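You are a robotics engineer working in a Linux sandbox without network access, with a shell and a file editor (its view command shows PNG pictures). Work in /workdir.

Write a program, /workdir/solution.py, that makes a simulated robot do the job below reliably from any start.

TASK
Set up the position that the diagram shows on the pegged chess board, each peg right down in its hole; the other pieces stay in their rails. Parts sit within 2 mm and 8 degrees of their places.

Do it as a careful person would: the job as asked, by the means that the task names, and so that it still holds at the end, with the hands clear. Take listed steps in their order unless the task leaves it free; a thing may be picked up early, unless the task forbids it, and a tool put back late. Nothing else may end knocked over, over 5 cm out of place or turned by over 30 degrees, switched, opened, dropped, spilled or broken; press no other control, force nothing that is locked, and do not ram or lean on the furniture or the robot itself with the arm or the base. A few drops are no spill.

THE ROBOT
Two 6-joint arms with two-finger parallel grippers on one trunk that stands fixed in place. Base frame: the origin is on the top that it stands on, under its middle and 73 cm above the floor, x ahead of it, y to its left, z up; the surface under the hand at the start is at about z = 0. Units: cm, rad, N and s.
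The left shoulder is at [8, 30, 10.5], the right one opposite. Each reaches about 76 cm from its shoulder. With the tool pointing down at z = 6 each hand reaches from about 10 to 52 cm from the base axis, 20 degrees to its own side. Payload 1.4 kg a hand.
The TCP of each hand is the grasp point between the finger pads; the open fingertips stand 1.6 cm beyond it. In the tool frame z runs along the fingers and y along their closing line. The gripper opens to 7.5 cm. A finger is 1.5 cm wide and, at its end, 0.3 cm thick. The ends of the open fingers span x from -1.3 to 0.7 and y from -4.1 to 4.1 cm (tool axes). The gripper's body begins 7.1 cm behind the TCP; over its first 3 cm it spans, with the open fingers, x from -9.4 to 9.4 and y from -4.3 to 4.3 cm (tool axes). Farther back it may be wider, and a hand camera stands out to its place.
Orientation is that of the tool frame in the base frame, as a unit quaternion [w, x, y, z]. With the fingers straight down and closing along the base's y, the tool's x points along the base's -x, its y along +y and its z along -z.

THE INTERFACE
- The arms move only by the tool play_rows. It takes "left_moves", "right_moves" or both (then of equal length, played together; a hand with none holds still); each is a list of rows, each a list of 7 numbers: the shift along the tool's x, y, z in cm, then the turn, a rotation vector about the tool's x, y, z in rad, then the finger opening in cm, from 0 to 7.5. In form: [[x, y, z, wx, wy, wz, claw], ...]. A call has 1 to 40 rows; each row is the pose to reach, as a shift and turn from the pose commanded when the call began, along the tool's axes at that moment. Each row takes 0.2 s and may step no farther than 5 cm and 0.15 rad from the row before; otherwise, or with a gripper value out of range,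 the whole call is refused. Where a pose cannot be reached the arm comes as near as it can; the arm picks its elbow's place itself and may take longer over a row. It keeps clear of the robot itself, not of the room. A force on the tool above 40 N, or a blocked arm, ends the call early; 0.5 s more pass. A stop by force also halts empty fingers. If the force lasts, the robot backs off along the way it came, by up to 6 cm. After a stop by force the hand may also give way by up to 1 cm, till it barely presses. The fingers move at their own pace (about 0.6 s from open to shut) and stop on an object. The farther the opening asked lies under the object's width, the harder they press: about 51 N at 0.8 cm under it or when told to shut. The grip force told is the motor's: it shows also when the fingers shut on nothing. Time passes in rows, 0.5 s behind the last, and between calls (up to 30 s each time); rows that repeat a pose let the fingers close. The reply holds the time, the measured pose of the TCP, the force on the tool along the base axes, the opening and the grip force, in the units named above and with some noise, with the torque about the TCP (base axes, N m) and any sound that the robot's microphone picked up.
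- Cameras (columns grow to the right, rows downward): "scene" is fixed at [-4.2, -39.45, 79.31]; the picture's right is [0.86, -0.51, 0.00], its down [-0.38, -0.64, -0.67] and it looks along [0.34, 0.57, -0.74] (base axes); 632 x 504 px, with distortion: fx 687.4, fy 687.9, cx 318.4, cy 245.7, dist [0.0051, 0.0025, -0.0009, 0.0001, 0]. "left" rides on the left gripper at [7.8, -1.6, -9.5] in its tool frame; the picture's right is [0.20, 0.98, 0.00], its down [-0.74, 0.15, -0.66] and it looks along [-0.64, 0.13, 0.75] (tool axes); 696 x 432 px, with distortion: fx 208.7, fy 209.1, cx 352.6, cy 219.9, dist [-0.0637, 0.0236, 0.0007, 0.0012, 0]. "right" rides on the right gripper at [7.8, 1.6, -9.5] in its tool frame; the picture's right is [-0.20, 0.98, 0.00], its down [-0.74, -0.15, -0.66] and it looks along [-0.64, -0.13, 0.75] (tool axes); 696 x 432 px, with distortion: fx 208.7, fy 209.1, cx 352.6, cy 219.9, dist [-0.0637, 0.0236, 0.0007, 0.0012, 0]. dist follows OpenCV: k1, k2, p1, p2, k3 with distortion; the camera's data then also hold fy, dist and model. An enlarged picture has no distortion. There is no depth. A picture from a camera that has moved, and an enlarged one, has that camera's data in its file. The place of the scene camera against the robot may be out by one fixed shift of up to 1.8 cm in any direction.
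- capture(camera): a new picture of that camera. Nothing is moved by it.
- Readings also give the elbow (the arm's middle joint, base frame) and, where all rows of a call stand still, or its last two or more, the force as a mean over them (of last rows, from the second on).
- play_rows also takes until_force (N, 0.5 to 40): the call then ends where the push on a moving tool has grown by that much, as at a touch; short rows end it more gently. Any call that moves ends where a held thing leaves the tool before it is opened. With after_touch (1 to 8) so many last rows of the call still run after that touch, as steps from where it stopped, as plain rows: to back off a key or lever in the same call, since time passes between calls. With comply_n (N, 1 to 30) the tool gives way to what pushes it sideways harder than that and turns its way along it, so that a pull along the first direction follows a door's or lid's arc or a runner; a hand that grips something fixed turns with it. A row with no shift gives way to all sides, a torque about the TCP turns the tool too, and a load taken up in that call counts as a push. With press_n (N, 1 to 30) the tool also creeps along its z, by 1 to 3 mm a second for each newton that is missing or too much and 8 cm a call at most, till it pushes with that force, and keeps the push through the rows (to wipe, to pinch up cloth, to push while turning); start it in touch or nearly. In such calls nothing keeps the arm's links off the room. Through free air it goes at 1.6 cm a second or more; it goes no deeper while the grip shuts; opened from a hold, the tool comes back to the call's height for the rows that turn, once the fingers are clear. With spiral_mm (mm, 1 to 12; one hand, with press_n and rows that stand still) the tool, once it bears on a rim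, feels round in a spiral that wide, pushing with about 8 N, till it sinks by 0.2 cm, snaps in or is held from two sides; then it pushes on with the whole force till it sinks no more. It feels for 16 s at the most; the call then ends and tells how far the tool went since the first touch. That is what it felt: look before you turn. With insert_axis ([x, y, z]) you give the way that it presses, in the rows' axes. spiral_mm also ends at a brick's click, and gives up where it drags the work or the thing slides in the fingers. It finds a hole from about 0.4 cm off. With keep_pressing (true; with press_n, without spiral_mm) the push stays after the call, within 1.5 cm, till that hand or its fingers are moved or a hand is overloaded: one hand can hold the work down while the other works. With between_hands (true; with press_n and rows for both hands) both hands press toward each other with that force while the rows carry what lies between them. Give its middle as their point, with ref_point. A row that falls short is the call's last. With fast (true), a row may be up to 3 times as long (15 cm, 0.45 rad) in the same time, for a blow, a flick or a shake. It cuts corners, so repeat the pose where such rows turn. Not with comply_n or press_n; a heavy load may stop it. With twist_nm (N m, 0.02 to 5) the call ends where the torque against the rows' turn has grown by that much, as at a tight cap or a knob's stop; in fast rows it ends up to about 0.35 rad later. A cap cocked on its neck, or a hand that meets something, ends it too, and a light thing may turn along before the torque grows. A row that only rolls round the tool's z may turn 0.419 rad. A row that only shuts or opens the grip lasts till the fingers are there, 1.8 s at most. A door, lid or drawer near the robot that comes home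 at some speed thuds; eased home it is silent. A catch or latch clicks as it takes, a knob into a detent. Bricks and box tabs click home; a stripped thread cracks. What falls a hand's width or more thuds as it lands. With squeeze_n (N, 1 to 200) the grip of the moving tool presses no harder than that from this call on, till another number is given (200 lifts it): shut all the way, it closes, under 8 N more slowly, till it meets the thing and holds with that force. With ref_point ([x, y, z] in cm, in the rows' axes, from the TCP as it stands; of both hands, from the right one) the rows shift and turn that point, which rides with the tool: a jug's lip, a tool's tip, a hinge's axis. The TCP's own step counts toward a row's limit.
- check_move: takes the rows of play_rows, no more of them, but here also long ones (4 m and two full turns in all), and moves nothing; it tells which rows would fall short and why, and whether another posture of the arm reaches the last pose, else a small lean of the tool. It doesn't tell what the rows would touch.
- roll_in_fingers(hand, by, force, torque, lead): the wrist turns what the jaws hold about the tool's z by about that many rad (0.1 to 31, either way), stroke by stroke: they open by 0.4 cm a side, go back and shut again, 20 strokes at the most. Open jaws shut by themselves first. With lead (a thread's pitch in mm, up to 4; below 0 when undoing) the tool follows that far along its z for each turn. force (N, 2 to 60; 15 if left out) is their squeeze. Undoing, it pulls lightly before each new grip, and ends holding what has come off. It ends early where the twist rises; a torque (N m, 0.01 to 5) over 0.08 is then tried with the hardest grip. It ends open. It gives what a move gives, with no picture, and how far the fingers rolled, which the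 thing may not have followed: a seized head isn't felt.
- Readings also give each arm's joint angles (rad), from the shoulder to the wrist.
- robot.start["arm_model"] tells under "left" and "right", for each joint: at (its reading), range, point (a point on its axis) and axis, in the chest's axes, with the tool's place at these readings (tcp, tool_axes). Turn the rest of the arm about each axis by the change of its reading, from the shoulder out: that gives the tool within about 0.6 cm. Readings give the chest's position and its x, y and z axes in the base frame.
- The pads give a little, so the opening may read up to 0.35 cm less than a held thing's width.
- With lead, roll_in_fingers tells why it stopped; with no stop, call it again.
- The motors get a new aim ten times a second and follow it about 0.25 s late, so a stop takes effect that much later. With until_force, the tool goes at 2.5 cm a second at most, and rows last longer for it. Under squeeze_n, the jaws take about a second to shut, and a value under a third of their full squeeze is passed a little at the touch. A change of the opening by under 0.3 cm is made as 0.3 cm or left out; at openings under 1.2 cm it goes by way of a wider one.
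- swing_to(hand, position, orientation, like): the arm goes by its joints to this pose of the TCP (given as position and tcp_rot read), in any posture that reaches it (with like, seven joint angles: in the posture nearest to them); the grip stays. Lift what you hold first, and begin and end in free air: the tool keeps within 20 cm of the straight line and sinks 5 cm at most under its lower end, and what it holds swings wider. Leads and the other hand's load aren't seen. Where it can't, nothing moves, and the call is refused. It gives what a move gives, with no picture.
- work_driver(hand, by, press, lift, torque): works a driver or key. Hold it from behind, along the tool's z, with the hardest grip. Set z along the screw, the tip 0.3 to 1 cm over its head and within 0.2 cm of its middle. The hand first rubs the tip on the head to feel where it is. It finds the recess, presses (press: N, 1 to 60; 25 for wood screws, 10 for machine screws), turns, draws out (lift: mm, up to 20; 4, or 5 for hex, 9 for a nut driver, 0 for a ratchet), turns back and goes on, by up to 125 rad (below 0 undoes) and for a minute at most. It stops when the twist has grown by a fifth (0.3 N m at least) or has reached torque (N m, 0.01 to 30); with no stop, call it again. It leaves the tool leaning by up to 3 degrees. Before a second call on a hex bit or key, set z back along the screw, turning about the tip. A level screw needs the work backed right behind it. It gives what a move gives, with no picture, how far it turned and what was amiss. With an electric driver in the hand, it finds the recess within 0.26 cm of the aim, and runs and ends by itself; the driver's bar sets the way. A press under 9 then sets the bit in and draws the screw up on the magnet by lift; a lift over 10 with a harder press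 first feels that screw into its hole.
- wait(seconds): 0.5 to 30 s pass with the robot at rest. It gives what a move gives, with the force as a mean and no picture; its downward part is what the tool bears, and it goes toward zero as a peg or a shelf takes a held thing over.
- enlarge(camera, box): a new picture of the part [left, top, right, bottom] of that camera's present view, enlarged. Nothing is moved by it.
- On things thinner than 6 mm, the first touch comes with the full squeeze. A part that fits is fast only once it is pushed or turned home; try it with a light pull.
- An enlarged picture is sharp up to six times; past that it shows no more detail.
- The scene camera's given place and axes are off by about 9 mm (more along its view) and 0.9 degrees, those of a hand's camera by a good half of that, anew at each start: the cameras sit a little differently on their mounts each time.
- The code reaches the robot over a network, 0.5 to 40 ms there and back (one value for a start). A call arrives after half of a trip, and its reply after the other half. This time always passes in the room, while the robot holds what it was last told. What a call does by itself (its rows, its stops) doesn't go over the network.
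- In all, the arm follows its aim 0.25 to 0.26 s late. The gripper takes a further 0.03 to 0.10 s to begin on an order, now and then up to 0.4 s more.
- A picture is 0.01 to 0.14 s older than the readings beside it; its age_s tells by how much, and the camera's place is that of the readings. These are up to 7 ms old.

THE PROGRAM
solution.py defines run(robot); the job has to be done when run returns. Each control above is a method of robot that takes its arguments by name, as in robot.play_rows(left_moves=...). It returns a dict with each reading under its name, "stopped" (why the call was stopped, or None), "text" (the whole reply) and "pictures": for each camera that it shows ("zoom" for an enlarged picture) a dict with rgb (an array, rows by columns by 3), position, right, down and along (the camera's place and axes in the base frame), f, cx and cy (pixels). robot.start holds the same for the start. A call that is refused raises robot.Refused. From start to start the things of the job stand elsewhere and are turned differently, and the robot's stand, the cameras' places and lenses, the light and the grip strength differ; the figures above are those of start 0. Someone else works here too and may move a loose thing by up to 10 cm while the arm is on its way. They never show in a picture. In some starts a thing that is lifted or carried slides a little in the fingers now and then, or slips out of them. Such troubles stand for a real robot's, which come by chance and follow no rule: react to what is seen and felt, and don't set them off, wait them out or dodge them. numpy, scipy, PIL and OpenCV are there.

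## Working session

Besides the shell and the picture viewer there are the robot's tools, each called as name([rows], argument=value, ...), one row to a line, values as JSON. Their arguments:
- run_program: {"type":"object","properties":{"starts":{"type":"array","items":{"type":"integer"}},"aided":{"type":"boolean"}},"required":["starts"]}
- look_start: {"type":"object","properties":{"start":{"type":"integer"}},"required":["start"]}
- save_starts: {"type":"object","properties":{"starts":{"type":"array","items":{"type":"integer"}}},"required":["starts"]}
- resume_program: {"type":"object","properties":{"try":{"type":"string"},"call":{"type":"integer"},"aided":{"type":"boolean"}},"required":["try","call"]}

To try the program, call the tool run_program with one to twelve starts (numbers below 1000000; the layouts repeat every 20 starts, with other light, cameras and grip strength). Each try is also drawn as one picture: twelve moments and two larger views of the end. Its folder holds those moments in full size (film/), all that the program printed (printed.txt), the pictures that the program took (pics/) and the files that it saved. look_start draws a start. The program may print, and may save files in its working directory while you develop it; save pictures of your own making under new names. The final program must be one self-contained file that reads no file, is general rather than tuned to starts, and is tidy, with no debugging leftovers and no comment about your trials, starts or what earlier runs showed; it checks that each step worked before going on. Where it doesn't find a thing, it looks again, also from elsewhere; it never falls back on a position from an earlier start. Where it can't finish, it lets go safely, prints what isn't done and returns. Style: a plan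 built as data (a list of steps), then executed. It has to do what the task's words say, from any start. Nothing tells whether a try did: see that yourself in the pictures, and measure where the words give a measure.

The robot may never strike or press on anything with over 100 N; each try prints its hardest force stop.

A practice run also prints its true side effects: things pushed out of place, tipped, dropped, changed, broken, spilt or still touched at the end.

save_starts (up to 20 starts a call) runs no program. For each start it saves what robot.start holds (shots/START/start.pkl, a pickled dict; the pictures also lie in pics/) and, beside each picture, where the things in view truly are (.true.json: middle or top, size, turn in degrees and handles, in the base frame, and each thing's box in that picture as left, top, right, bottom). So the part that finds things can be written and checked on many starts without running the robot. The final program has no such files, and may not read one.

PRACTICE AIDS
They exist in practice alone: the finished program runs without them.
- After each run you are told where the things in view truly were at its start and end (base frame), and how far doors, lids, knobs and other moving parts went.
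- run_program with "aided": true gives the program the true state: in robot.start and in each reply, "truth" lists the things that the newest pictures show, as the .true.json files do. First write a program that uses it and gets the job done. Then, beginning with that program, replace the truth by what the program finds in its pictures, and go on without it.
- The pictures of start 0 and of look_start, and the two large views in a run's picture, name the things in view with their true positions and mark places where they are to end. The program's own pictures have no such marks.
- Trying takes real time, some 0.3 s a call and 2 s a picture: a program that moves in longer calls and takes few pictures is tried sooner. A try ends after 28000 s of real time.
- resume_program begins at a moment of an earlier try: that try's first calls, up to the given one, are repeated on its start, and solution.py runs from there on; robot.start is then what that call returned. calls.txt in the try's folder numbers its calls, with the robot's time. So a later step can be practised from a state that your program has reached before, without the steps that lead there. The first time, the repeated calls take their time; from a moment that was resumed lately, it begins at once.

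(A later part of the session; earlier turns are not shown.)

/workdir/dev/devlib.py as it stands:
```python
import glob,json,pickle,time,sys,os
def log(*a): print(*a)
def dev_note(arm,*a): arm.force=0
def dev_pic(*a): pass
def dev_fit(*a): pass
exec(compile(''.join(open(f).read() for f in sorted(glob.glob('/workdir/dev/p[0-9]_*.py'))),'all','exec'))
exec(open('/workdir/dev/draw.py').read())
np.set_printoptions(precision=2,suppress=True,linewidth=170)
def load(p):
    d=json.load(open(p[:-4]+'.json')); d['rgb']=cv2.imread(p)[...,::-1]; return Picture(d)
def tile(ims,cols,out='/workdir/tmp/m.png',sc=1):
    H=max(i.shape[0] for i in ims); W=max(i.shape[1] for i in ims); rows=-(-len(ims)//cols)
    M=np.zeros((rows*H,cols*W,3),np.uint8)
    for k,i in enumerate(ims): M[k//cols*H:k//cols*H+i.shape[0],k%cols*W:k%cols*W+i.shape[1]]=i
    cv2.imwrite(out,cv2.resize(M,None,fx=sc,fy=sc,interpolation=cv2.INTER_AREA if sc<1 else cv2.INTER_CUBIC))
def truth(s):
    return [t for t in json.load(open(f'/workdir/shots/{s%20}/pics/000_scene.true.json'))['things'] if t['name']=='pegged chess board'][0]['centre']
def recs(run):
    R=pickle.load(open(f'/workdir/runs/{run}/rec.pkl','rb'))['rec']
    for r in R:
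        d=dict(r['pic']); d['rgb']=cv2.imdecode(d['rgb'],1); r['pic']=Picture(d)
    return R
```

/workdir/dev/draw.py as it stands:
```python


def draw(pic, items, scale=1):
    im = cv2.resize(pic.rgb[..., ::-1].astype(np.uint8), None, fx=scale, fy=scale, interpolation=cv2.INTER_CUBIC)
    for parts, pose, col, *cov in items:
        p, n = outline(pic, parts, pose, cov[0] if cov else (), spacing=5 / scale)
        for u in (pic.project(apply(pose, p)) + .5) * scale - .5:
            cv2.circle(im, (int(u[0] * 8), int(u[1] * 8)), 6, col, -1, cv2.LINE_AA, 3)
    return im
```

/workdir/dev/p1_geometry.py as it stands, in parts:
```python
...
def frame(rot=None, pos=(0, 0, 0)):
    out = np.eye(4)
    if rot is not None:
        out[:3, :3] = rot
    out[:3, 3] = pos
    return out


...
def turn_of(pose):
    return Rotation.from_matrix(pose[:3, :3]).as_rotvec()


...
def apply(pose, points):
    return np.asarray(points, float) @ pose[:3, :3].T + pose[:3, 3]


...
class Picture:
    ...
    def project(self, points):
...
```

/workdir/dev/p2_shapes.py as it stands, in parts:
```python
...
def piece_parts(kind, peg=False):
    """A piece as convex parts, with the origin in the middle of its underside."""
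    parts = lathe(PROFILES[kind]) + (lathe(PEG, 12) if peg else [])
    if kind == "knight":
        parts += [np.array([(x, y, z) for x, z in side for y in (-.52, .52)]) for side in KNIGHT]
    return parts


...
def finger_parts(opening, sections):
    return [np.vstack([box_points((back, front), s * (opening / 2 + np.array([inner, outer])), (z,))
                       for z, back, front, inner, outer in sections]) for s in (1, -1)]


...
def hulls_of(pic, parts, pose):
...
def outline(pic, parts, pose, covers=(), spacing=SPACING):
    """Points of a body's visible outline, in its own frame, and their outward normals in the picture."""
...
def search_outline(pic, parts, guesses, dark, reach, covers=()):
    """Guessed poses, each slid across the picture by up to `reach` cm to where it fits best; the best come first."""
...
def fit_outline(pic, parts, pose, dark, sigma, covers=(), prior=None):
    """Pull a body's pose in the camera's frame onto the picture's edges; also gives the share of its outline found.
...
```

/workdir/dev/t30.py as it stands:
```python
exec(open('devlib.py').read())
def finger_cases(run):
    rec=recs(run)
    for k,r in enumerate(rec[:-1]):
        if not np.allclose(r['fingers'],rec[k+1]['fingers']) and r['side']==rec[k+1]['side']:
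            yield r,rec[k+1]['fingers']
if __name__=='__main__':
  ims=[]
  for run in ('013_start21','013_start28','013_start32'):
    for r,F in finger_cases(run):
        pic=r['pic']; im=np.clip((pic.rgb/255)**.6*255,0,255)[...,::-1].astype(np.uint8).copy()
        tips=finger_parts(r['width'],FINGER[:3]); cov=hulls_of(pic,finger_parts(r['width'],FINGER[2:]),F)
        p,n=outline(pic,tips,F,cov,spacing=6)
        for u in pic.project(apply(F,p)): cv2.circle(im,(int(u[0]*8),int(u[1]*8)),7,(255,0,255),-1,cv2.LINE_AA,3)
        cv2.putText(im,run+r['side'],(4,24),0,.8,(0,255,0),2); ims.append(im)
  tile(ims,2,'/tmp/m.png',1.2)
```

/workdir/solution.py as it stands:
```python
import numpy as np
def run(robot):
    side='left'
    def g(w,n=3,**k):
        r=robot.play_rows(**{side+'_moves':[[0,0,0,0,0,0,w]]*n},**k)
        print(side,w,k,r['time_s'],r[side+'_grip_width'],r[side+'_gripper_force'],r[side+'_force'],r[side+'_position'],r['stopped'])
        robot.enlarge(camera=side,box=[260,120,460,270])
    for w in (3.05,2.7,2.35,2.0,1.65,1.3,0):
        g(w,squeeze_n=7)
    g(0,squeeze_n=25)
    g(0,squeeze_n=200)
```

View /tmp/m.png

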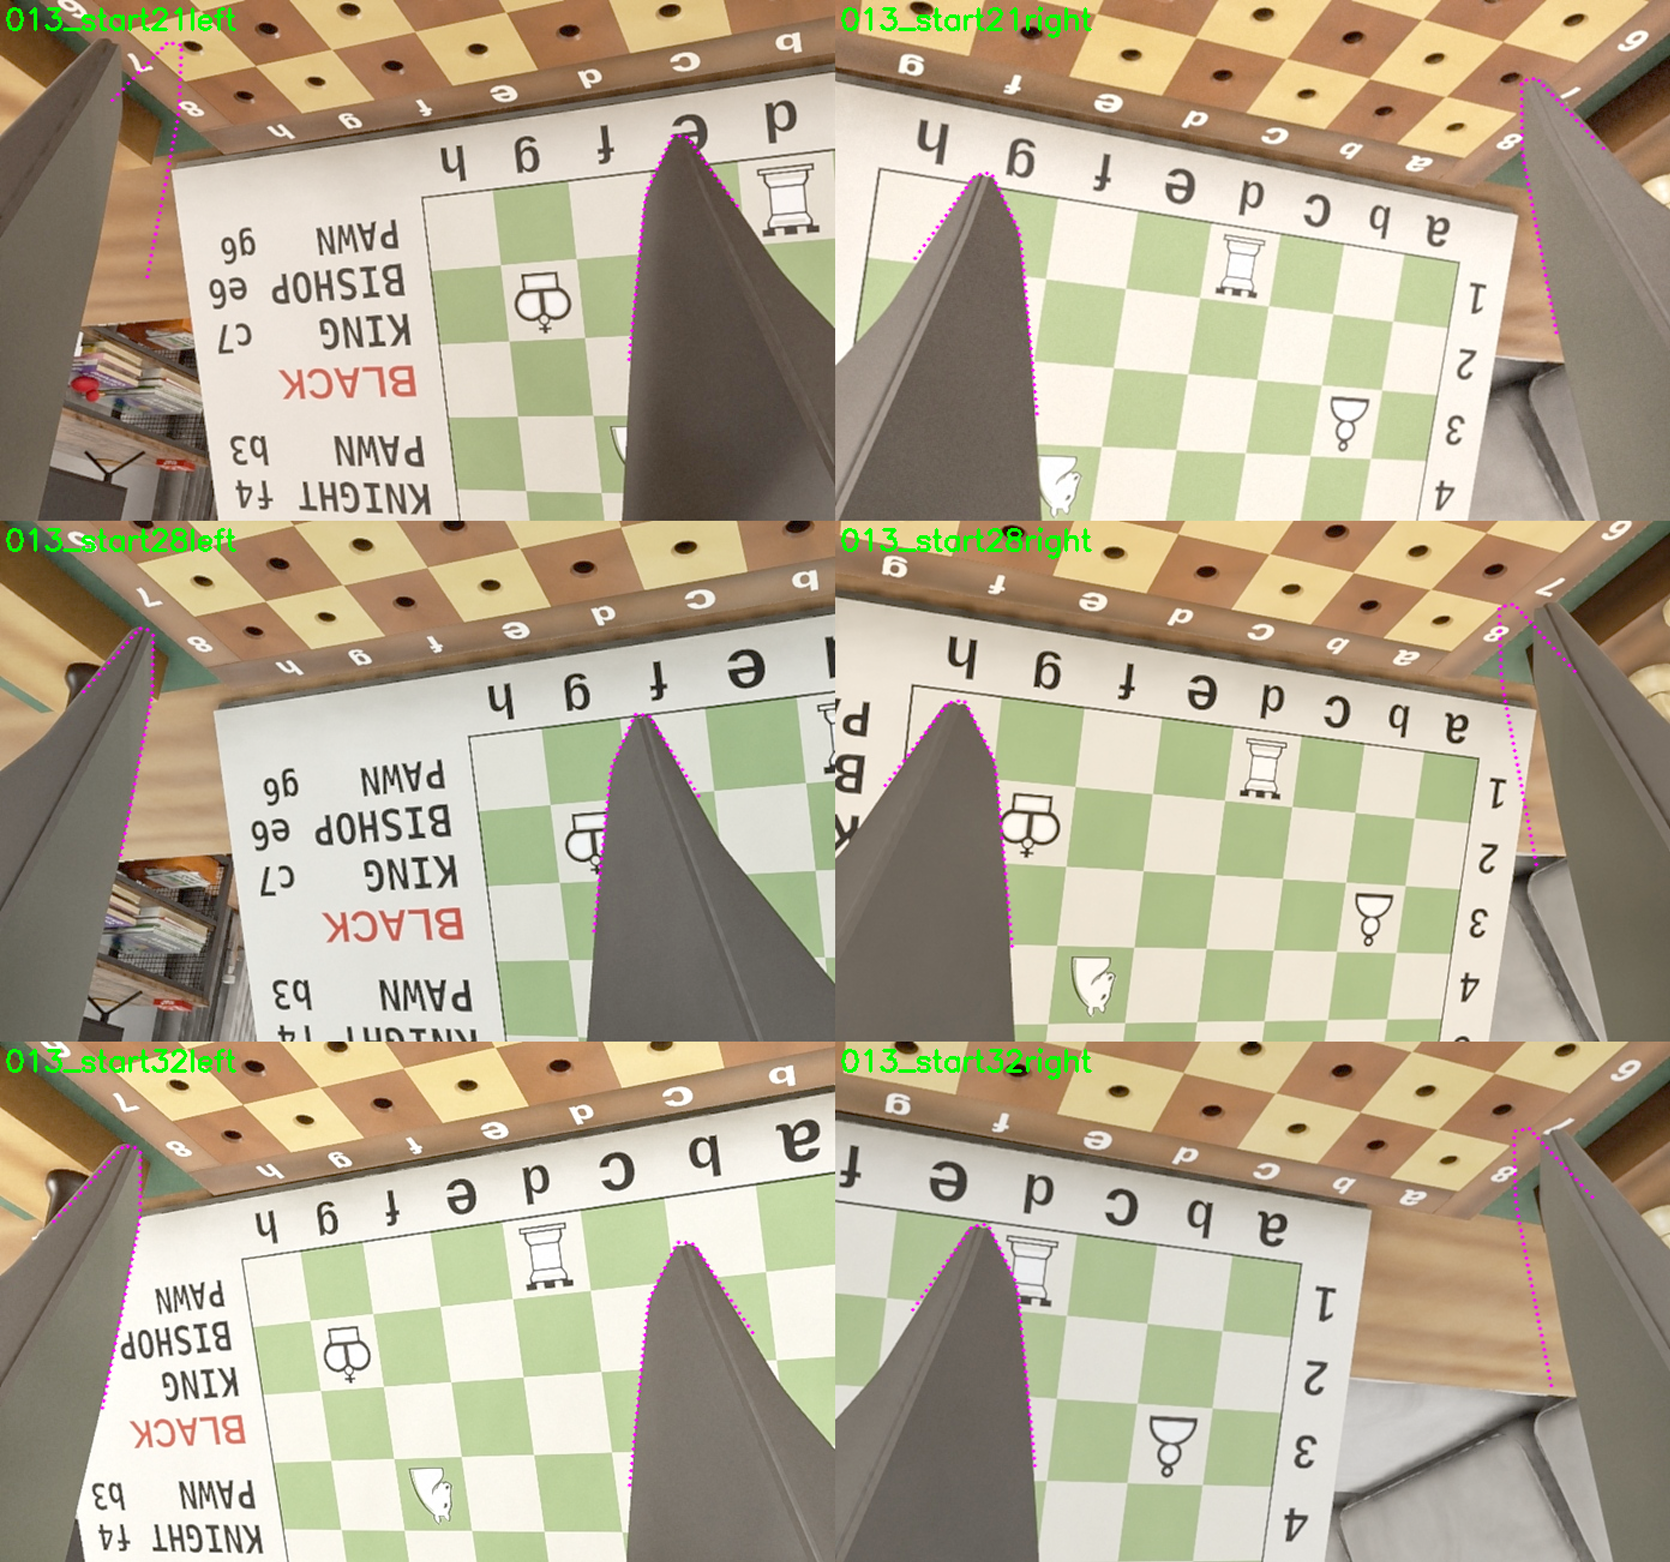

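```bash
cd /workdir/dev && cat > t31.py <<'E'
exec(open('t30.py').read().split("if __name__")[0])
def ff(pic,F0,width):
    tips = finger_parts(width, FINGER[:3])
    ray = apply(F0, FINGERTIP) / norm(apply(F0, FINGERTIP))
    guesses = [frame(None, ray * depth) @ F0 for depth in np.arange(-3, 3.1, .1)]
    covers = hulls_of(pic, finger_parts(width, FINGER[2:]), F0)
    ms=search_outline(pic, tips, guesses, True, 1.6, covers)
    guess = max(ms,key=lambda m:m.support).pose
    covers = hulls_of(pic, finger_parts(width, FINGER[2:]), guess)
    fingers, share = fit_outline(pic, tips, guess, True, [.01] * 3 + [.6] * 3, covers)
    covers = hulls_of(pic, finger_parts(width, FINGER[2:]), fingers)
    sup=[search_outline(pic,[t],[fingers],True,0,covers)[0].support for t in tips]
    return fingers,share,sup,ms
for run in sorted(os.path.basename(d) for d in glob.glob('/workdir/runs/01[0-3]_*')):
    if not os.path.exists(f'/workdir/runs/{run}/rec.pkl'): continue
    for r,F in finger_cases(run):
        t=time.time(); G,share,sup,ms=ff(r['pic'],r['fingers'],r['width'])
        d=G[:3,3]-r['fingers'][:3,3]
        print(run,r['side'],'cam',d,'tool',(inv(r['fingers'])@G)[:3,3],'vs old',(inv(F)@G)[:3,3],'share %.2f'%share,np.array(sup),np.degrees(turn_of(inv(r['fingers'])@G)),'%.1fs'%(time.time()-t))
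E
python t31.py
```

```text
010_start0 left cam [-0.23 -0.66 -0.51] tool [ 0.77 -0.4   0.05] vs old [0.   0.   0.01] share 0.77 [0.87 0.66] [ 0.17  0.06 -0.18] 0.3s
010_start0 right cam [-0.24  0.19 -0.89] tool [ 0.48 -0.15 -0.79] vs old [ 0.01 -0.   -0.  ] share 0.73 [0.64 0.77] [ 0.34 -0.02 -0.18] 0.3s
010_start12 left cam [ 0.22 -0.53  0.57] tool [0.07 0.21 0.78] vs old [-0.    0.    0.01] share 0.71 [0.88 0.58] [ 0.06 -0.02 -0.22] 0.3s
010_start12 right cam [-0.21  0.02 -1.52] tool [ 1.01 -0.01 -1.15] vs old [ 0.33  0.28 -0.55] share 0.67 [0.42 0.82] [-0.09  0.    0.23] 0.3s
012_start0 left cam [-0.23 -0.66 -0.51] tool [ 0.77 -0.4   0.04] vs old [0. 0. 0.] share 0.75 [0.87 0.66] [ 0.2   0.08 -0.2 ] 0.3s
012_start8 left cam [-0.15 -0.08 -0.93] tool [ 0.63 -0.28 -0.65] vs old [-0.   -0.   -0.01] share 0.78 [0.84 0.62] [-0.01  0.05 -0.1 ] 0.3s
013_start20 left cam [ 0.28 -0.01 -0.59] tool [ 0.45  0.2  -0.44] vs old [ 0. -0. -0.] share 0.74 [0.86 0.71] [-0.34 -0.04  0.17] 0.3s
013_start20 right cam [ 0.2   0.21 -1.12] tool [ 0.53  0.31 -0.99] vs old [ 0.34  0.24 -0.48] share 0.67 [0.51 0.81] [ 0.27 -0.06 -0.04] 0.4s
013_start21 left cam [-0.33 -0.6  -0.99] tool [ 1.02 -0.55 -0.35] vs old [ 0.67 -0.53 -1.2 ] share 0.74 [0.87 0.63] [ 0.24  0.04 -0.32] 0.3s
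013_start21 right cam [ 0.04 -0.13 -0.56] tool [ 0.45  0.13 -0.34] vs old [ 0. -0. -0.] share 0.69 [0.41 0.88] [-0.11  0.01  0.3 ] 0.3s
013_start22 left cam [-0.32 -0.85  0.35] tool [ 0.34 -0.4   0.82] vs old [0.01 0.   0.02] share 0.77 [0.85 0.69] [ 0.29  0.08 -0.45] 0.3s
013_start22 right cam [0.3  0.19 1.02] tool [-0.86  0.13  0.64] vs old [-0.  0.  0.] share 0.84 [0.65 0.9 ] [0.2  0.01 0.05] 0.3s
013_start24 left cam [ 0.2  -0.66  0.33] tool [0.31 0.14 0.68] vs old [0.   0.   0.01] share 0.73 [0.85 0.72] [ 0.01 -0.06 -0.14] 0.3s
013_start24 right cam [ 0.2   0.09 -0.03] tool [-0.09  0.18 -0.08] vs old [-0. -0.  0.] share 0.76 [0.65 0.83] [-0.13  0.01  0.26] 0.3s
013_start28 left cam [-0.45  0.03  0.76] tool [-0.6  -0.34  0.55] vs old [-0. -0.  0.] share 0.77 [0.88 0.63] [-0.03  0.11  0.04] 0.3s
013_start28 right cam [-0.09  0.03 -1.48] tool [ 0.95  0.11 -1.13] vs old [ 0.37  0.29 -0.57] share 0.72 [0.64 0.82] [-0.19 -0.06  0.28] 0.3s
013_start32 left cam [-0.19  0.26 -0.82] tool [ 0.3  -0.25 -0.79] vs old [ 0.   -0.   -0.01] share 0.77 [0.89 0.67] [-0.14  0.04  0.01] 0.3s
013_start32 right cam [ 0.13  0.06 -1.06] tool [ 0.61  0.26 -0.83] vs old [ 0.26  0.21 -0.47] share 0.75 [0.56 0.85] [-0.2   0.08  0.3 ] 0.2s
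```

```bash
cd /workdir/dev && sed -e 's/guesses, True/guesses, False/; s/guess, True/guess, False/; s/\[fingers\],True/[fingers],False/' t31.py > t32.py && python t32.py | cut -c1-160
```

```text
010_start0 left cam [-0.24 -0.66 -0.56] tool [ 0.81 -0.41  0.01] vs old [ 0.04 -0.01 -0.02] share 0.83 [0.86 0.81] [-0.   -0.04 -0.19] 0.3s
010_start0 right cam [-0.25  0.21 -0.92] tool [ 0.49 -0.15 -0.83] vs old [ 0.02 -0.01 -0.04] share 0.78 [0.73 0.77] [ 0.19  0.03 -0.21] 0.2s
010_start12 left cam [ 0.22 -0.51  0.52] tool [0.08 0.21 0.73] vs old [ 0.01 -0.   -0.04] share 0.83 [0.88 0.79] [ 0.18 -0.01 -0.27] 0.2s
010_start12 right cam [-0.21  0.03 -1.55] tool [ 1.02 -0.   -1.19] vs old [ 0.34  0.29 -0.58] share 0.75 [0.71 0.84] [-0.02 -0.12  0.23] 0.3s
012_start0 left cam [-0.23 -0.67 -0.57] tool [ 0.81 -0.41  0.01] vs old [ 0.04 -0.01 -0.03] share 0.83 [0.85 0.8 ] [ 0.03 -0.02 -0.19] 0.2s
012_start8 left cam [-0.15 -0.05 -0.96] tool [ 0.63 -0.28 -0.69] vs old [-0.   -0.   -0.06] share 0.88 [0.86 0.8 ] [ 0.09 -0.01 -0.12] 0.2s
013_start20 left cam [ 0.29 -0.   -0.63] tool [ 0.47  0.2  -0.48] vs old [ 0.02 -0.   -0.04] share 0.83 [0.85 0.81] [-0.27 -0.05  0.22] 0.2s
013_start20 right cam [ 0.2   0.22 -1.16] tool [ 0.54  0.31 -1.02] vs old [ 0.36  0.24 -0.51] share 0.75 [0.71 0.81] [ 0.18 -0.06 -0.04] 0.3s
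013_start21 left cam [-0.33 -0.57 -1.03] tool [ 1.02 -0.55 -0.41] vs old [ 0.67 -0.53 -1.26] share 0.84 [0.86 0.82] [ 0.27  0.   -0.32] 0.3s
013_start21 right cam [ 0.03 -0.16 -0.63] tool [ 0.51  0.14 -0.37] vs old [ 0.07  0.   -0.03] share 0.78 [0.7  0.77] [-0.12  0.04  0.26] 0.2s
013_start22 left cam [-0.32 -0.83  0.3 ] tool [ 0.36 -0.4   0.77] vs old [ 0.03 -0.01 -0.02] share 0.83 [0.87 0.8 ] [ 0.18  0.   -0.46] 0.3s
013_start22 right cam [0.3  0.23 0.98] tool [-0.86  0.13  0.59] vs old [-0.    0.   -0.05] share 0.88 [0.75 0.91] [ 0.19 -0.04  0.04] 0.3s
013_start24 left cam [ 0.2  -0.63  0.29] tool [0.32 0.14 0.63] vs old [ 0.01 -0.   -0.04] share 0.76 [0.85 0.79] [ 0.04 -0.08 -0.14] 0.3s
013_start24 right cam [ 0.2   0.12 -0.07] tool [-0.08  0.18 -0.12] vs old [ 0.01  0.   -0.04] share 0.84 [0.74 0.85] [-0.14 -0.05  0.22] 0.3s
013_start28 left cam [-0.46  0.03  0.71] tool [-0.58 -0.35  0.52] vs old [ 0.02 -0.01 -0.03] share 0.87 [0.88 0.82] [-0.19 -0.    0.04] 0.2s
013_start28 right cam [-0.08  0.07 -1.52] tool [ 0.94  0.11 -1.19] vs old [ 0.36  0.3  -0.63] share 0.82 [0.74 0.86] [-0.22 -0.1   0.35] 0.2s
013_start32 left cam [-0.18  0.25 -0.84] tool [ 0.32 -0.25 -0.8 ] vs old [ 0.02 -0.   -0.02] share 0.85 [0.89 0.83] [-0.24 -0.03  0.16] 0.2s
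013_start32 right cam [ 0.14  0.07 -1.1 ] tool [ 0.63  0.27 -0.87] vs old [ 0.28  0.23 -0.51] share 0.82 [0.75 0.85] [-0.1  -0.02  0.34] 0.2s
```

```bash
cd /workdir/runs && grep -H -B1 "SLID" 013*/log.txt | grep held | cut -c1-200; grep -n "held\|TROUBLE\|STEP" 013_start32/log.txt | sed -n 18,50p | cut -c1-190
```

```text
013_start20/log.txt-  150     held 0.65 2.7 [-0.04  0.21  0.02] [ 0.23  0.47 -0.63] slid 0.67 3.0 [-0.05  0.18  0.27] [ 0.13  3.25 -0.58] w 1.41
013_start20/log.txt-  224     held 0.79 4.8 [-0.04  0.16 -0.02] [ 0.6   0.   -0.88] slid 0.80 4.8 [-0.03  0.15 -0.11] [ 0.6  -1.02 -0.84] w 2.34
013_start22/log.txt-  212     held 0.67 3.6 [-0.05  0.2  -0.03] [-0.16 -0.18 -0.13] slid 0.78 4.7 [-0.01  0.24 -0.38] [ 0.48 -3.13 -1.33] w 2.32
013_start22/log.txt-  217     held 0.68 3.6 [ 0.08 -0.08  0.02] [-0.16  0.55  0.04] slid 0.79 4.8 [0.   0.01 0.02] [ 0.78  3.45 -1.81] w 2.3
013_start24/log.txt-  172     held 0.79 5.7 [ 0.02  0.16 -0.02] [-0.04 -0.75  0.07] slid 0.82 6.2 [-0.02  0.13 -0.21] [ 0.03 -0.97  0.12] w 1.69
013_start32/log.txt-   64     held 0.79 5.9 [0.   0.18 0.02] [ 0.36 -0.14 -1.09] slid 0.80 6.1 [-0.04  0.15  0.21] [ 0.18  2.   -0.85] w 1.68
98:   74     held 0.81 6.4 [ 0.01  0.   -0.01] [-0.1  -0.17 -0.11] slid 0.82 6.4 [ 0.   -0.   -0.01] [-0.3  -0.09 -0.19] w 1.68
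104:   80     held 0.79 6.1 [ 0. -0. -0.] [-0.03  0.   -0.16] slid 0.78 5.8 [-0.    0.02 -0.2 ] [ 0.05 -0.96 -0.2 ] w 1.68
106:   80 STEP release right the black king c7
111:   82 STEP pick right the black bishop e6
120:   94     held 0.49 1.2 [-0.01  0.13  0.02] [ 0.29 -0.73 -0.35] slid 0.46 1.2 [-0.29  0.15  0.58] [ 0.04 12.87 -0.1 ] w 1.52
121:   94 TROUBLE the black bishop can't be made out in the fingers
130:  102 STEP carry right the black bishop e6
133:  110     held 0.45 0.9 [-0.06  0.13  0.02] [ 0.23  0.15 -0.41] slid 0.47 1.3 [-0.16  0.12  0.47] [-0.02  6.04 -0.07] w 1.52
134:  110 TROUBLE the black bishop can't be made out in the fingers
143:  117 STEP carry right the black bishop e6
146:  124     held 0.47 1.1 [-0.06  0.12  0.01] [ 0.31  0.03 -0.29] slid 0.49 1.4 [0.04 0.09 0.6 ] [ 0.09  0.2  -0.15] w 1.52
147:  124 TROUBLE the black bishop can't be made out in the fingers
156:  131 STEP carry right the black bishop e6
159:  139     held 0.44 0.8 [-0.06  0.09  0.01] [ 0.06  0.26 -0.07] slid 0.45 1.0 [-0.16  0.12  0.48] [ 0.11  6.46 -0.14] w 1.52
160:  139 TROUBLE the black bishop can't be made out in the fingers
169:  146 STEP carry right the black bishop e6
172:  155     held 0.48 1.2 [-0.07  0.1   0.01] [ 0.25  0.41 -0.15] slid 0.48 1.3 [0.04 0.08 0.61] [ 0.16  0.44 -0.26] w 1.52
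173:  155 TROUBLE the black bishop can't be made out in the fingers
182:  161 STEP carry right the black bishop e6
185:  170     held 0.46 1.0 [-0.08  0.11  0.01] [ 0.33  0.65 -0.42] slid 0.47 1.1 [0.07 0.07 0.62] [ 0.05 -0.47 -0.04] w 1.52
186:  170 TROUBLE the black bishop can't be made out in the fingers
189:  176 STEP rest right
```

```bash
cd /workdir/dev && cat > t33.py <<'E'
exec(open('devlib.py').read())
rec=recs('013_start32'); ims=[]
for r in rec:
    if r['pic'].f[0]>400 and r['piece']==('black','bishop'):
        pic=r['pic']; F=r['fingers']
        im=pic.rgb[...,::-1].astype(np.uint8).copy()
        if len(ims)<4:
            ims.append(im.copy()); 
            p,n=outline(pic,piece_parts('bishop',True),F@r['held'],(),spacing=6)
            im=np.clip((pic.rgb/255)**.5*255,0,255)[...,::-1].astype(np.uint8).copy()
            for u in pic.project(apply(F@r['held'],p)): cv2.circle(im,(int(u[0]*8),int(u[1]*8)),7,(255,0,255),-1,cv2.LINE_AA,3)
            ims.append(im)
tile(ims,2,'/tmp/m.png',1)
E
python t33.py
```

```text
(no output)
```

View /tmp/m.png

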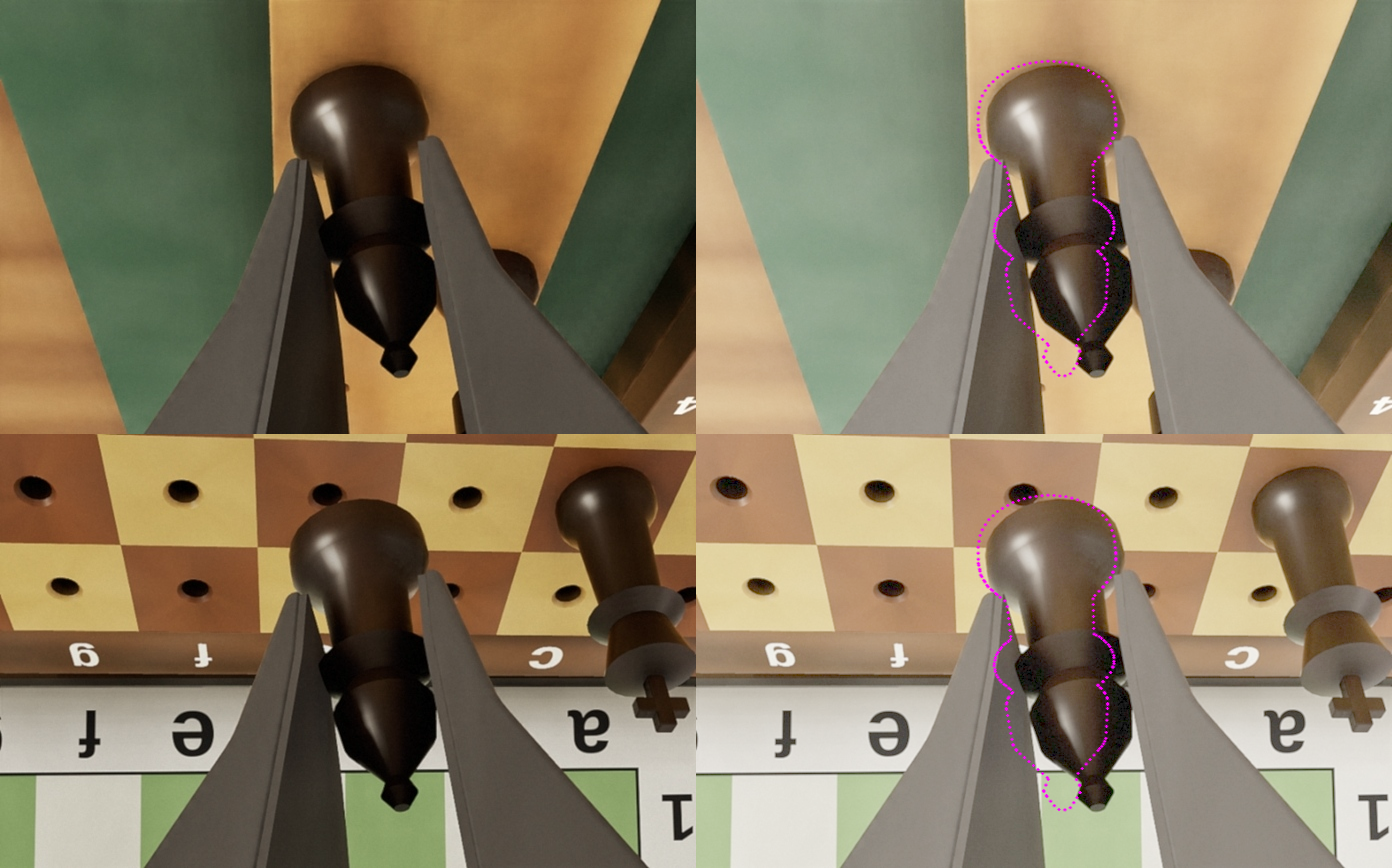

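```bash
cd /workdir/dev && cat p3_checker.py | sed -n 1,140p; cat mock.py; cat mk.sh build.py
```

```text
# ---------------------------------------------------------------- checker patterns (board and diagram)

Checker = namedtuple("Checker", "pose points")


def crossings(flat, radius):
    """Strength and phase (twice the bearing of the light squares) of checker crossings in a flattened picture."""
    r = int(np.ceil(radius))
    x, y = np.mgrid[-r:r + 1, -r:r + 1].astype(np.float32)
    d, a = np.hypot(x, y), np.arctan2(y, x)
    w = np.clip(radius + .5 - d, 0, 1) * np.clip(d / (.4 * radius), 0, 1)
    unseen = cv2.dilate(np.isnan(flat).astype(np.uint8), (w > 0).astype(np.uint8)) > 0
    flat = np.nan_to_num(flat)

    def mean(image, k):
        return cv2.filter2D(image, -1, (w * k / w.sum()).astype(np.float32))

    second = mean(flat, np.cos(2 * a)) + 1j * mean(flat, np.sin(2 * a))
    first = np.hypot(mean(flat, np.cos(a)), mean(flat, np.sin(a)))
    level = mean(flat, 1)
    spread = np.sqrt(np.maximum(mean(flat * flat, 1) - level ** 2, 0))
    strength = (abs(second) - first) / (spread + .03 * level + 1) * np.pi / 2
    return np.where(unseen, -1, strength), second / (abs(second) + 1e-6)


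def fit_plane(pic, pose, points, pixels):
    fit = least_squares(lambda m: (pic.project(apply(nudged(pose, m), points)) - pixels).ravel(), np.zeros(6),
                        loss="soft_l1", f_scale=0.4, x_scale=[.05] * 3 + [1] * 3, max_nfev=40)
    return nudged(pose, fit.x), norm(fit.fun.reshape(-1, 2), axis=1)


def seen_crossings(pic, pose, pitch, reach, span=3, n=30):
    """The crossings that lie within `reach` squares of where the pose has them: {lattice index: place}."""
    xs = np.arange(-(span + 1) * n, (span + 1) * n + 1) * pitch / n
    flat = cv2.GaussianBlur(pic.sample(apply(pose, plane_grid(xs, xs)), pic.grey), (0, 0), .7)
    strength, phase = crossings(flat, .3 * n)
    flat, r, found = np.nan_to_num(flat), int(np.ceil(reach * n)), {}
    for i, j in product(range(-span, span + 1), repeat=2):
        top, left = (i + span + 1) * n - r, (j + span + 1) * n - r
        window = np.s_[top:top + 2 * r + 1, left:left + 2 * r + 1]
        score = np.where((-1) ** (i + j) * phase[window].imag > .7, strength[window], -1)
        a, b = np.unravel_index(score.argmax(), score.shape)
        if score[a, b] > .5:
            spot = np.array([[[b + left, a + top]]], np.float32)
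            cv2.cornerSubPix(flat, spot, (n // 6, n // 6), (-1, -1), (3, 20, .01))
            if norm(spot[0, 0] - (b + left, a + top)) < 2:
                found[i, j] = np.array([*(spot[0, 0, ::-1] / n - span - 1) * pitch, 0])
    return found


def refine_checker(pic, pose, pitch, reaches=(.3, .1, .06)):
    """Pull a close guess of a checker's pose in the camera's frame onto its inner crossings."""
    for reach in reaches:
        found = seen_crossings(pic, pose, pitch, reach)
        if len(found) < 7:
            return None
        points = np.array([(i * pitch, j * pitch, 0) for i, j in found])
        pixels = pic.project(apply(pose, list(found.values())))
        pose, miss = fit_plane(pic, pose, points, pixels)
        good = miss < max(.5, 3 * np.median(miss))
        if good.sum() < 7 or np.linalg.svd(points[good] - points[good].mean(0))[1][1] < pitch:
            return None
        pose, miss = fit_plane(pic, pose, points[good], pixels[good])
    return Checker(pose, points[good]) if np.median(miss) < .8 else None


def plain_nodes(pic, pose, pitch, covers, span=3):
    """Which crossings of a lattice are in the picture, large enough to be seen and not hidden."""
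    nodes = plane_grid(*[np.arange(-span, span + 1.0)] * 2) * pitch
    pixels, ahead, aside = (pic.project(apply(pose, nodes + d)) for d in ((0, 0, 0), (pitch, 0, 0), (0, pitch, 0)))
    width = np.linalg.svd(np.stack([ahead - pixels, aside - pixels], -1), compute_uv=False)[..., 1]
    return in_sight(pic, pixels, covers, 10) & (width > 7)


def lattice_scores(pic, pose, pitch, covers):
    """How well the eight by eight squares fit when they are slid by whole squares: {slide: score}."""
    found = seen_crossings(pic, pose, pitch, .12, span=9, n=18)
    votes = np.where(plain_nodes(pic, pose, pitch, covers, span=9), -.35, 0)
    for i, j in found:
        votes[i + 9, j + 9] = 1
    return {(i, j): votes[i + 6:i + 13, j + 6:j + 13].sum()
            for i, j in product(range(-6, 7), repeat=2) if (i + j) % 2 == 0}


def grow_lattice(spots, phases, seed, n):
    """The crossings that form one lattice with the seed: {lattice index: number of the spot}."""
    bearing = (np.angle(phases[seed]) / 2 + np.pi / 2) % (np.pi / 2) - np.pi / 4
    offsets = spots - spots[seed]
    distance, like = norm(offsets, axis=1), (phases * phases[seed].conj()).real
    first = (0, 0) if (phases[seed] * np.exp(-2j * bearing)).imag > 0 else (1, 0)
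    nodes = {first: seed}
    for k, step in enumerate(np.eye(2, dtype=int)):
        along = offsets @ [np.cos(bearing + k * np.pi / 2), np.sin(bearing + k * np.pi / 2)]
        near = np.flatnonzero((abs(along) > .93 * distance) & (abs(distance / n - 1.1) < .5) & (like < -.6))
        if not len(near):
            return nodes
        best = near[distance[near].argmin()]
        nodes[tuple(first + step * int(np.sign(along[best])))] = best
    for _ in range(12):
        index, places = np.array(list(nodes), float), spots[list(nodes.values())]
        for node in {(i + a, j + b) for i, j in nodes for a, b in product((-1, 0, 1), repeat=2)} - set(nodes):
            w = 1 / (.3 + ((index - node) ** 2).sum(1, keepdims=True))
            guess = np.linalg.lstsq(w * np.column_stack([np.ones(len(w)), index - node]), w * places, rcond=None)[0][0]
            miss = norm(spots - guess, axis=1)
            k = miss.argmin()
            if miss[k] < .2 * n and like[k] * (-1) ** ((sum(node) + sum(first)) % 2) > .5 and k not in nodes.values():
                nodes[node] = k
        if len(nodes) == len(index):
            break
    return nodes


def lattices(pic, rough, pitch, tilt):
    """Poses of the lattices that lie near a rough plane and are turned by under 45 degrees in it."""
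    n = 16
    xs = np.arange(-15 * n, 15 * n) * pitch / n
    strength, phase = crossings(pic.sample(apply(rough, plane_grid(xs, xs)), pic.grey), .3 * n)
    spots = np.argwhere((strength > .45) & (strength == maximum_filter(strength, n // 2)))
    spots = spots[np.argsort(-strength[tuple(spots.T)])][:400]
    taken = set()
    for seed in range(min(len(spots), 80)):
        nodes = {} if seed in taken else grow_lattice(spots, phase[tuple(spots.T)], seed, n)
        if len(nodes) < 8:
            continue
        taken |= set(nodes.values())
        index = np.array(list(nodes), float)
        index -= 2 * np.round(index.mean(0) / 2)
        places = xs[spots[list(nodes.values())]]
        shape = np.linalg.lstsq(np.column_stack([index, np.ones(len(index))]), places, rcond=None)[0]
        pose = rough @ frame(turn(UP * yaw_of(shape.T)), [*shape[2], 0])
        flat = ((0, 0), (0, 1))
        pose, _ = fit_plane(pic, pose, np.pad(index * pitch, flat), pic.project(apply(rough, np.pad(places, flat))))
        if pose[:3, 2] @ rough[:3, 2] > np.cos(np.radians(tilt)):
            yield pose


def find_checker(pic, rough, pitch, covers=(), tilt=12, trust=0):
    """Find a checker near a rough pose in the camera's frame; `trust` favours the place that this pose gives it."""
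"""Crude offline stand-in for the robot: python mock.py START [seed] [key=value ...]"""
import sys,os,pickle,json,time,copy
import numpy as np, cv2
args=sys.argv[1:]; START=int(args[0]); OPT=dict(a.split('=') for a in args[1:] if '=' in a)
os.makedirs(f'/workdir/tmp/mock{START}',exist_ok=True); os.chdir(f'/workdir/tmp/mock{START}')
S={}; exec(compile(open('/workdir/solution.py').read(),'/workdir/solution.py','exec'),S)
globals().update({k:v for k,v in S.items() if not k.startswith('__') and k not in('START','OPT','time')})
rng=np.random.default_rng(int(OPT.get('seed',START)))
P=pickle.load(open('/workdir/tmp/patches.pkl','rb'))
tex=np.zeros((384,384,3),np.float32)
for f in range(8):
    for r in range(8):
        n='abcdefgh'[f]+str(r+1); tex[(7-r)*48:(8-r)*48,f*48:f*48+48]=P[n][1] if n in 'g2 d1 f4 b3 c7 e6 g6'.split() else np.median(P['a1' if (f+r)%2==0 else 'e4'][1],(0,1))
WID=dict(pawn=1.43,rook=1.71,knight=.95,bishop=1.5,queen=1.66,king=1.68)
class Mock:
    class Refused(Exception): pass
    def __init__(s):
        st=pickle.load(open(f'/workdir/shots/{START%20}/start.pkl','rb')); s.start=st; s.t=0; s.n=0; s.pics=0
        c=[t for t in json.load(open(f'/workdir/shots/{START%20}/pics/000_scene.true.json'))['things'] if t['name']=='pegged chess board'][0]['centre']
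        s.board=frame(None,[c[0],c[1],3.3]); s.card=s.board@frame(turn([0,-np.radians(60),0]),[25.5,rng.uniform(-4,7),11])
        s.pieces=[]
        for side,col,ks in (('left','white','rook queen pawn king bishop knight'),('right','black','bishop rook king knight pawn queen')):
            for h,k in zip(RAILS[side],ks.split()): s.pieces.append(dict(col=col,kind=k,pose=s.board@standing(h,-SIDES[side]*np.pi/2)))
        s.A={}
        for side in SIDES:
            k=Kinematics(st,side); st['pictures'][side]['dist']=[0]*5; cam=inv(k.chest@k.tool)@Picture(st['pictures'][side]).pose
            s.A[side]=dict(k=k,q=k.at.copy(),cmd=raised(k.chest@k.tool,.5),off=rng.normal(0,1,6)*[.01,.008,.008,.025,.025,.025],cam=cam,tcam=nudged(cam,rng.normal(0,1,6)*([.005]*3+[.3]*3)),w=7.5,held=None,band=JOINT_FRICTION*rng.uniform(.7,1.3,6))
        s.lifts=0
    def true(s,a): return a['k'].forward(a['q']+a['off'])[0]
    def force_to(s,a,T):
        q=a['k'].solve(T,a['q']+a['off'],-.1)
        if q is not None: a['q']=q-a['off']
    def reply(s,stopped=None,text=''):
        r=dict(stopped=stopped,text=text,time_s=s.t); s.n+=1
        for side,a in s.A.items():
            T=a['k'].forward(a['q'])[0]; x,y,z,w=Rotation.from_matrix(T[:3,:3]).as_quat()
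            r.update({side+'_position':T[:3,3].round(2).tolist(),side+'_tcp_rot':np.round([w,x,y,z],3).tolist(),side+'_force':[0,0,0],side+'_moment':[0,0,0],side+'_grip_width':a['w'],side+'_gripper_force':0,side+'_joint angles':np.insert(a['q'],2,0).round(3).tolist()})
        return r
    def ground(s,p):
        x,y=p[:2]
        return 0 if max(abs(x),abs(y))<13.8 else -.2 if abs(x)<14 and abs(abs(y)-20.5)<2.7 else -2.4 if abs(x-.5)<16 and abs(y)<28 else -3.3
    def fall(s,p):
        T=inv(s.board)@p['pose']; tip=apply(T,PEG_TIP); h=min(HOLES.values(),key=lambda h:norm(h[:2]-tip[:2]))
        if norm(h[:2]-tip[:2])<.3 and tip[2]<h[2]+.3 and T[2,2]>.95: p['pose']=s.board@frame(turn(UP*yaw_of(T)),h); return
        for _ in range(100):
            at=np.r_[tip[:2]+rng.normal(0,3,2),0] if 'at' not in OPT else np.array([*eval(OPT['at']),0.]); R=turn(UP*rng.uniform(0,6.3))@turn([0,np.radians(93),0])
            ends=[at+R[:,2]*z+R[:,1]*y for z in(-1,0,2,4) for y in (-1,1)]
            if len({s.ground(e) for e in ends})==1 and all(norm(apply(inv(s.board),q['pose'][:3,3])[:2]-e[:2])>1.6 for q in s.pieces if q is not p for e in ends): break
        p['pose']=s.board@frame(R,at+UP*(s.ground(at)+1.045)); print('MOCK: fell',p['col'],p['kind'],at.round(1),R[:,2].round(2))
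    def step(s,a,T,g):
        qc=a['k'].solve(T,a['q'])
        if qc is None: return 'reach'
        a['cmd']=T; q0=a['q']; before=s.true(a); b=a['band']*rng.uniform(.85,1.1,6)
        a['q']=np.where(abs(qc-q0)>b,qc-np.sign(qc-q0)*b,q0); H=s.true(a)
        if g is not None and g>a['w']+.1:
            if a['held']: p=a['held'][0]; a['held']=None; s.fall(p)
            a['w']=g
        elif g is not None and g<a['w']-.1 and not a['held']:
            a['w']=g
            for p in s.pieces:
                D=inv(H)@p['pose']; ax=apply(D,np.linspace(.3,piece_balls(p['kind'])[-1,2],12)[:,None]*UP); ok=(abs(ax[:,0]+.2)<1)&(abs(ax[:,1])<2)&(abs(ax[:,2]-.4)<1.2)
                if ok.any() and g<WID[p['kind']]:
                    H=H@frame(None,[0,ax[ok,1].mean(),0]); s.force_to(a,H); a['held']=[p,inv(s.true(a))@p['pose'],p['pose'][:3,3].copy()]; a['w']=WID[p['kind']]; s.lifts+=1; return
        if a['held']:
            p,D,from_=a['held']; T0=inv(s.board)@before@D; T1=inv(s.board)@H@D; tip=apply(T1,PEG_TIP); t0=apply(T0,PEG_TIP)
            h=min(HOLES.values(),key=lambda h:norm(h[:2]-t0[:2])); fix=np.zeros(3)
            if T1[2,2]>.7 and tip[2]<s.ground(tip):
                if norm(h[:2]-(t0 if t0[2]<h[2]-.05 else (tip+t0)/2)[:2])<.27: fix=np.r_[h[:2]-tip[:2],max(0,h[2]-.9-tip[2])]
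                else: fix=np.r_[(t0-tip)[:2]*(t0[2]<s.ground(tip)+.02),s.ground(tip)-tip[2]]
                s.force_to(a,frame(None,s.board[:3,:3]@fix)@H); H=s.true(a)
            p['pose']=H@D
            if str(s.lifts) in OPT.get('slide','').split(',') and norm(p['pose'][:3,3]-from_)>8 and not p.get('slid'):
                p['slid']=1; g_=frame(None,UP*2.5); a['held'][1]=frame(None,[rng.normal(0,.2),0,.4])@D@g_@frame(turn([0,rng.normal(0,.2),0]))@inv(g_); print('MOCK: slid')
            if str(s.lifts) in OPT.get('drop','').split(',') and norm(p['pose'][:3,3]-from_)>float(OPT.get('after',12)):
                a['held']=None; a['w']=0; s.fall(p); return 'dropped'
        pts=apply(H,gripper_points(a['w'],a['cam'][:3,3]))
        for p in s.pieces:
            if not(a['held'] and a['held'][0] is p):
                B=piece_balls(p['kind']); gap=(cdist(pts,apply(p['pose'],B[:,:3]))-B[:,3]).min()
                if gap<-.05: print('MOCK: touch',p['col'],p['kind'],round(gap,2),'t',round(s.t))
        low=min(q[2]-s.ground(q) for q in apply(inv(s.board),pts))
        if low<-.1: print('MOCK: ground',round(low,2),'t',round(s.t))
    def play_rows(s,left_moves=None,right_moves=None,**k):
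        side='left' if left_moves else 'right'; rows=np.array(left_moves or right_moves); a=s.A[side]; c=a['cmd']; last=c
        assert len(rows)<=40
        if 'move' in OPT and s.t>float(OPT['move']) and not any(b['held'] and 0 for b in s.A.values()) and s.true(a)[2,3]>12:
            del OPT['move']; M=frame(None,s.board[:3,3]+[-1,rng.choice([-6,6]),0])@frame(turn([0,0,float(OPT.get('spin',0))]))@frame(None,-s.board[:3,3]); s.board=M@s.board; print('MOCK: moved',s.board[:3,3])
            for p in s.pieces: p['pose']=M@p['pose']
        for r in rows:
            T=c@frame(turn(r[3:6]),r[:3]); D=inv(last)@T; assert norm(D[:3,3])<=5 and norm(turn_of(D))<=.15,(D,); last=T; s.t+=.2
            e=s.step(a,T,r[6])
            if e=='reach': return s.reply(None,'out of reach')
            if e: return s.reply('the held thing left')
        s.t+=.5
        return s.reply()
    def check_move(s,left_moves=None,right_moves=None):
        a=s.A['left' if left_moves else 'right']; s.n+=1; bad=False
        for r in np.array(left_moves or right_moves):
            c=apply(a['cmd']@frame(turn(r[3:6]),r[:3]),a['cam'][:3,3])-a['k'].foot; bad|=np.hypot(norm(c[:2]),max(c[2]-3,0))<9.5
        return dict(text="robot's body" if bad else '')
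    def swing_to(s,hand,position,orientation):
        w,x,y,z=orientation; s.step(s.A[hand],frame(Rotation.from_quat([x,y,z,w]).as_matrix(),position),None); s.t+=1; return s.reply()
    def shot(s,side,f,c):
        a=s.A[side]; d=dict(s.start['pictures'][side]); C=a['k'].forward(a['q'])[0]@a['cam']; T=s.true(a)@a['tcam']; s.pics+=1
        d.update(position=C[:3,3].round(2).tolist(),right=C[:3,0].tolist(),down=C[:3,1].tolist(),along=C[:3,2].tolist(),f=f,fy=f,cx=c[0],cy=c[1])
        pic=Picture(d); v,u=np.mgrid[0:864,0:1392].astype(np.float32); rays=np.stack([((u-.5)/2-c[0])/f,((v-.5)/2-c[1])/f,np.ones_like(u)],-1).astype(np.float32)
        im=np.full((864,1392,3),170,np.uint8)
        def hit(F,z):
            M=(inv(F)@T).astype(np.float32); r=cv2.transform(rays,M[:3,:3]); t=(z-M[2,3])/r[...,2]; t[t<0]=1e4
            return M[0,3]+t*r[...,0],M[1,3]+t*r[...,1]
        x,y=hit(s.board,-3.3); im[(abs(x)<60)&(abs(y)<70)]=(165,110,65)
        x,y=hit(s.card,0); im[(abs(x)<15)&(abs(y+5)<21)]=(220,215,200); m=(abs(x)<12.8)&(abs(y)<12.8); im[m]=tex[np.clip(((12.8-x[m])*15).astype(int),0,383),np.clip(((12.8-y[m])*15).astype(int),0,383)]
        x,y=hit(s.board,-2.4); im[(abs(x-.5)<16)&(abs(y)<28)]=(45,85,65)
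        x,y=hit(s.board,-.2); im[(abs(x)<14)&(abs(y-20.5)<2.7)]=(95,60,45); im[(abs(x)<14)&(abs(y+20.5)<2.7)]=(200,140,70)
        x,y=hit(s.board,0); im[(abs(x)<13.8)&(abs(y)<13.8)]=(110,65,45); m=(abs(x)<12)&(abs(y)<12); x,y=x[m],y[m]
        col=np.where(((np.floor(x/3)+np.floor(y/3))%2==0)[:,None],(225,190,110),(135,70,45)); col[np.hypot(x%3-1.5,y%3-1.5)<.35]=(25,15,10); im[m]=col
        items=[]
        for p in s.pieces:
            low=apply(inv(s.board)@p['pose'],PEG_TIP)
            for k,part in enumerate(piece_parts(p['kind'],low[2]>s.ground(low)-.2)): items.append((apply(inv(T)@p['pose'],part),np.array((232,215,170) if p['col']=='white' else (32,24,20))*(1-.04*(k%3))))
        for part in finger_parts(a['w'],FINGER[:3])+finger_parts(a['w'],FINGER[2:])+[PALM]: items.append((apply(inv(a['tcam']),part),np.array((60,58,56))))
        for pts,col in sorted(items,key=lambda i:-norm(i[0].mean(0))):
            if pts[:,2].min()>.5: cv2.fillConvexPoly(im,cv2.convexHull(((pic.project(pts)*2+.5)*16).astype(np.int32)),col.tolist(),cv2.LINE_8,4)
        im=cv2.GaussianBlur(cv2.resize(im,(696,432),interpolation=cv2.INTER_AREA),(0,0),.7)
        d['rgb']=np.clip(im+rng.normal(0,1.5,im.shape),0,255).astype(np.uint8); s.n+=1
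        return d
    def capture(s,camera):
        d=s.start['pictures'][camera]; return dict(pictures={camera:s.shot(camera,d['f'],(d['cx'],d['cy']))})
    def enlarge(s,camera,box):
        assert 0<=box[0]<box[2]<=696 and 0<=box[1]<box[3]<=432,box
        d=s.start['pictures'][camera]; k=696/(box[2]-box[0]); return dict(pictures={'zoom':s.shot(camera,d['f']*k,((d['cx']-box[0])*k,(d['cy']-box[1])*k))})
m=Mock(); t=time.time(); run(m)
out=[]
for p in m.pieces:
    T=inv(m.board)@p['pose']; h=[n for n,v in HOLES.items() if norm(v-T[:3,3])<.05]
    if not h or h[0] in SQUARES: out.append(f"{p['col'][0]}{p['kind']}:{h[0] if h else T[:3,3].round(1)}")
print('END',START,'t %.0f calls %d pics %d real %.0f'%(m.t,m.n,m.pics,time.time()-t),*out)
#!/bin/bash
# mk.sh "args1" "args2" ... : run mocks two at a time
cd /workdir/dev; printf '%s\n' "$@" | OMP_NUM_THREADS=1 xargs -P2 -I{} sh -c 'o=$(python mock.py {} 2>&1 | grep -v "^The diagram"); s=$(echo {} | cut -d" " -f1); echo "== {}"; echo "$o"; [ -n "$PLAN" ] && grep -h "plan" /workdir/tmp/mock$s/log.txt; true'
import glob,sys,re
"""build.py dev|final [extra files replacing the job]"""
mode=sys.argv[1]; parts=sorted(glob.glob('/workdir/dev/p[0-9]_*.py'))
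parts+=sys.argv[2:]
src=[open(p).read() for p in parts]
if mode=='dev': src.insert(1,'\n\n'+open('/workdir/dev/dev_head.py').read())
s=''.join(src)
if mode=='final': s=''.join(l for l in s.splitlines(True) if not l.rstrip().endswith('#D'))
compile(s,'s','exec'); open('/workdir/solution.py','w').write(s); print(len(s.splitlines()),'lines')
```

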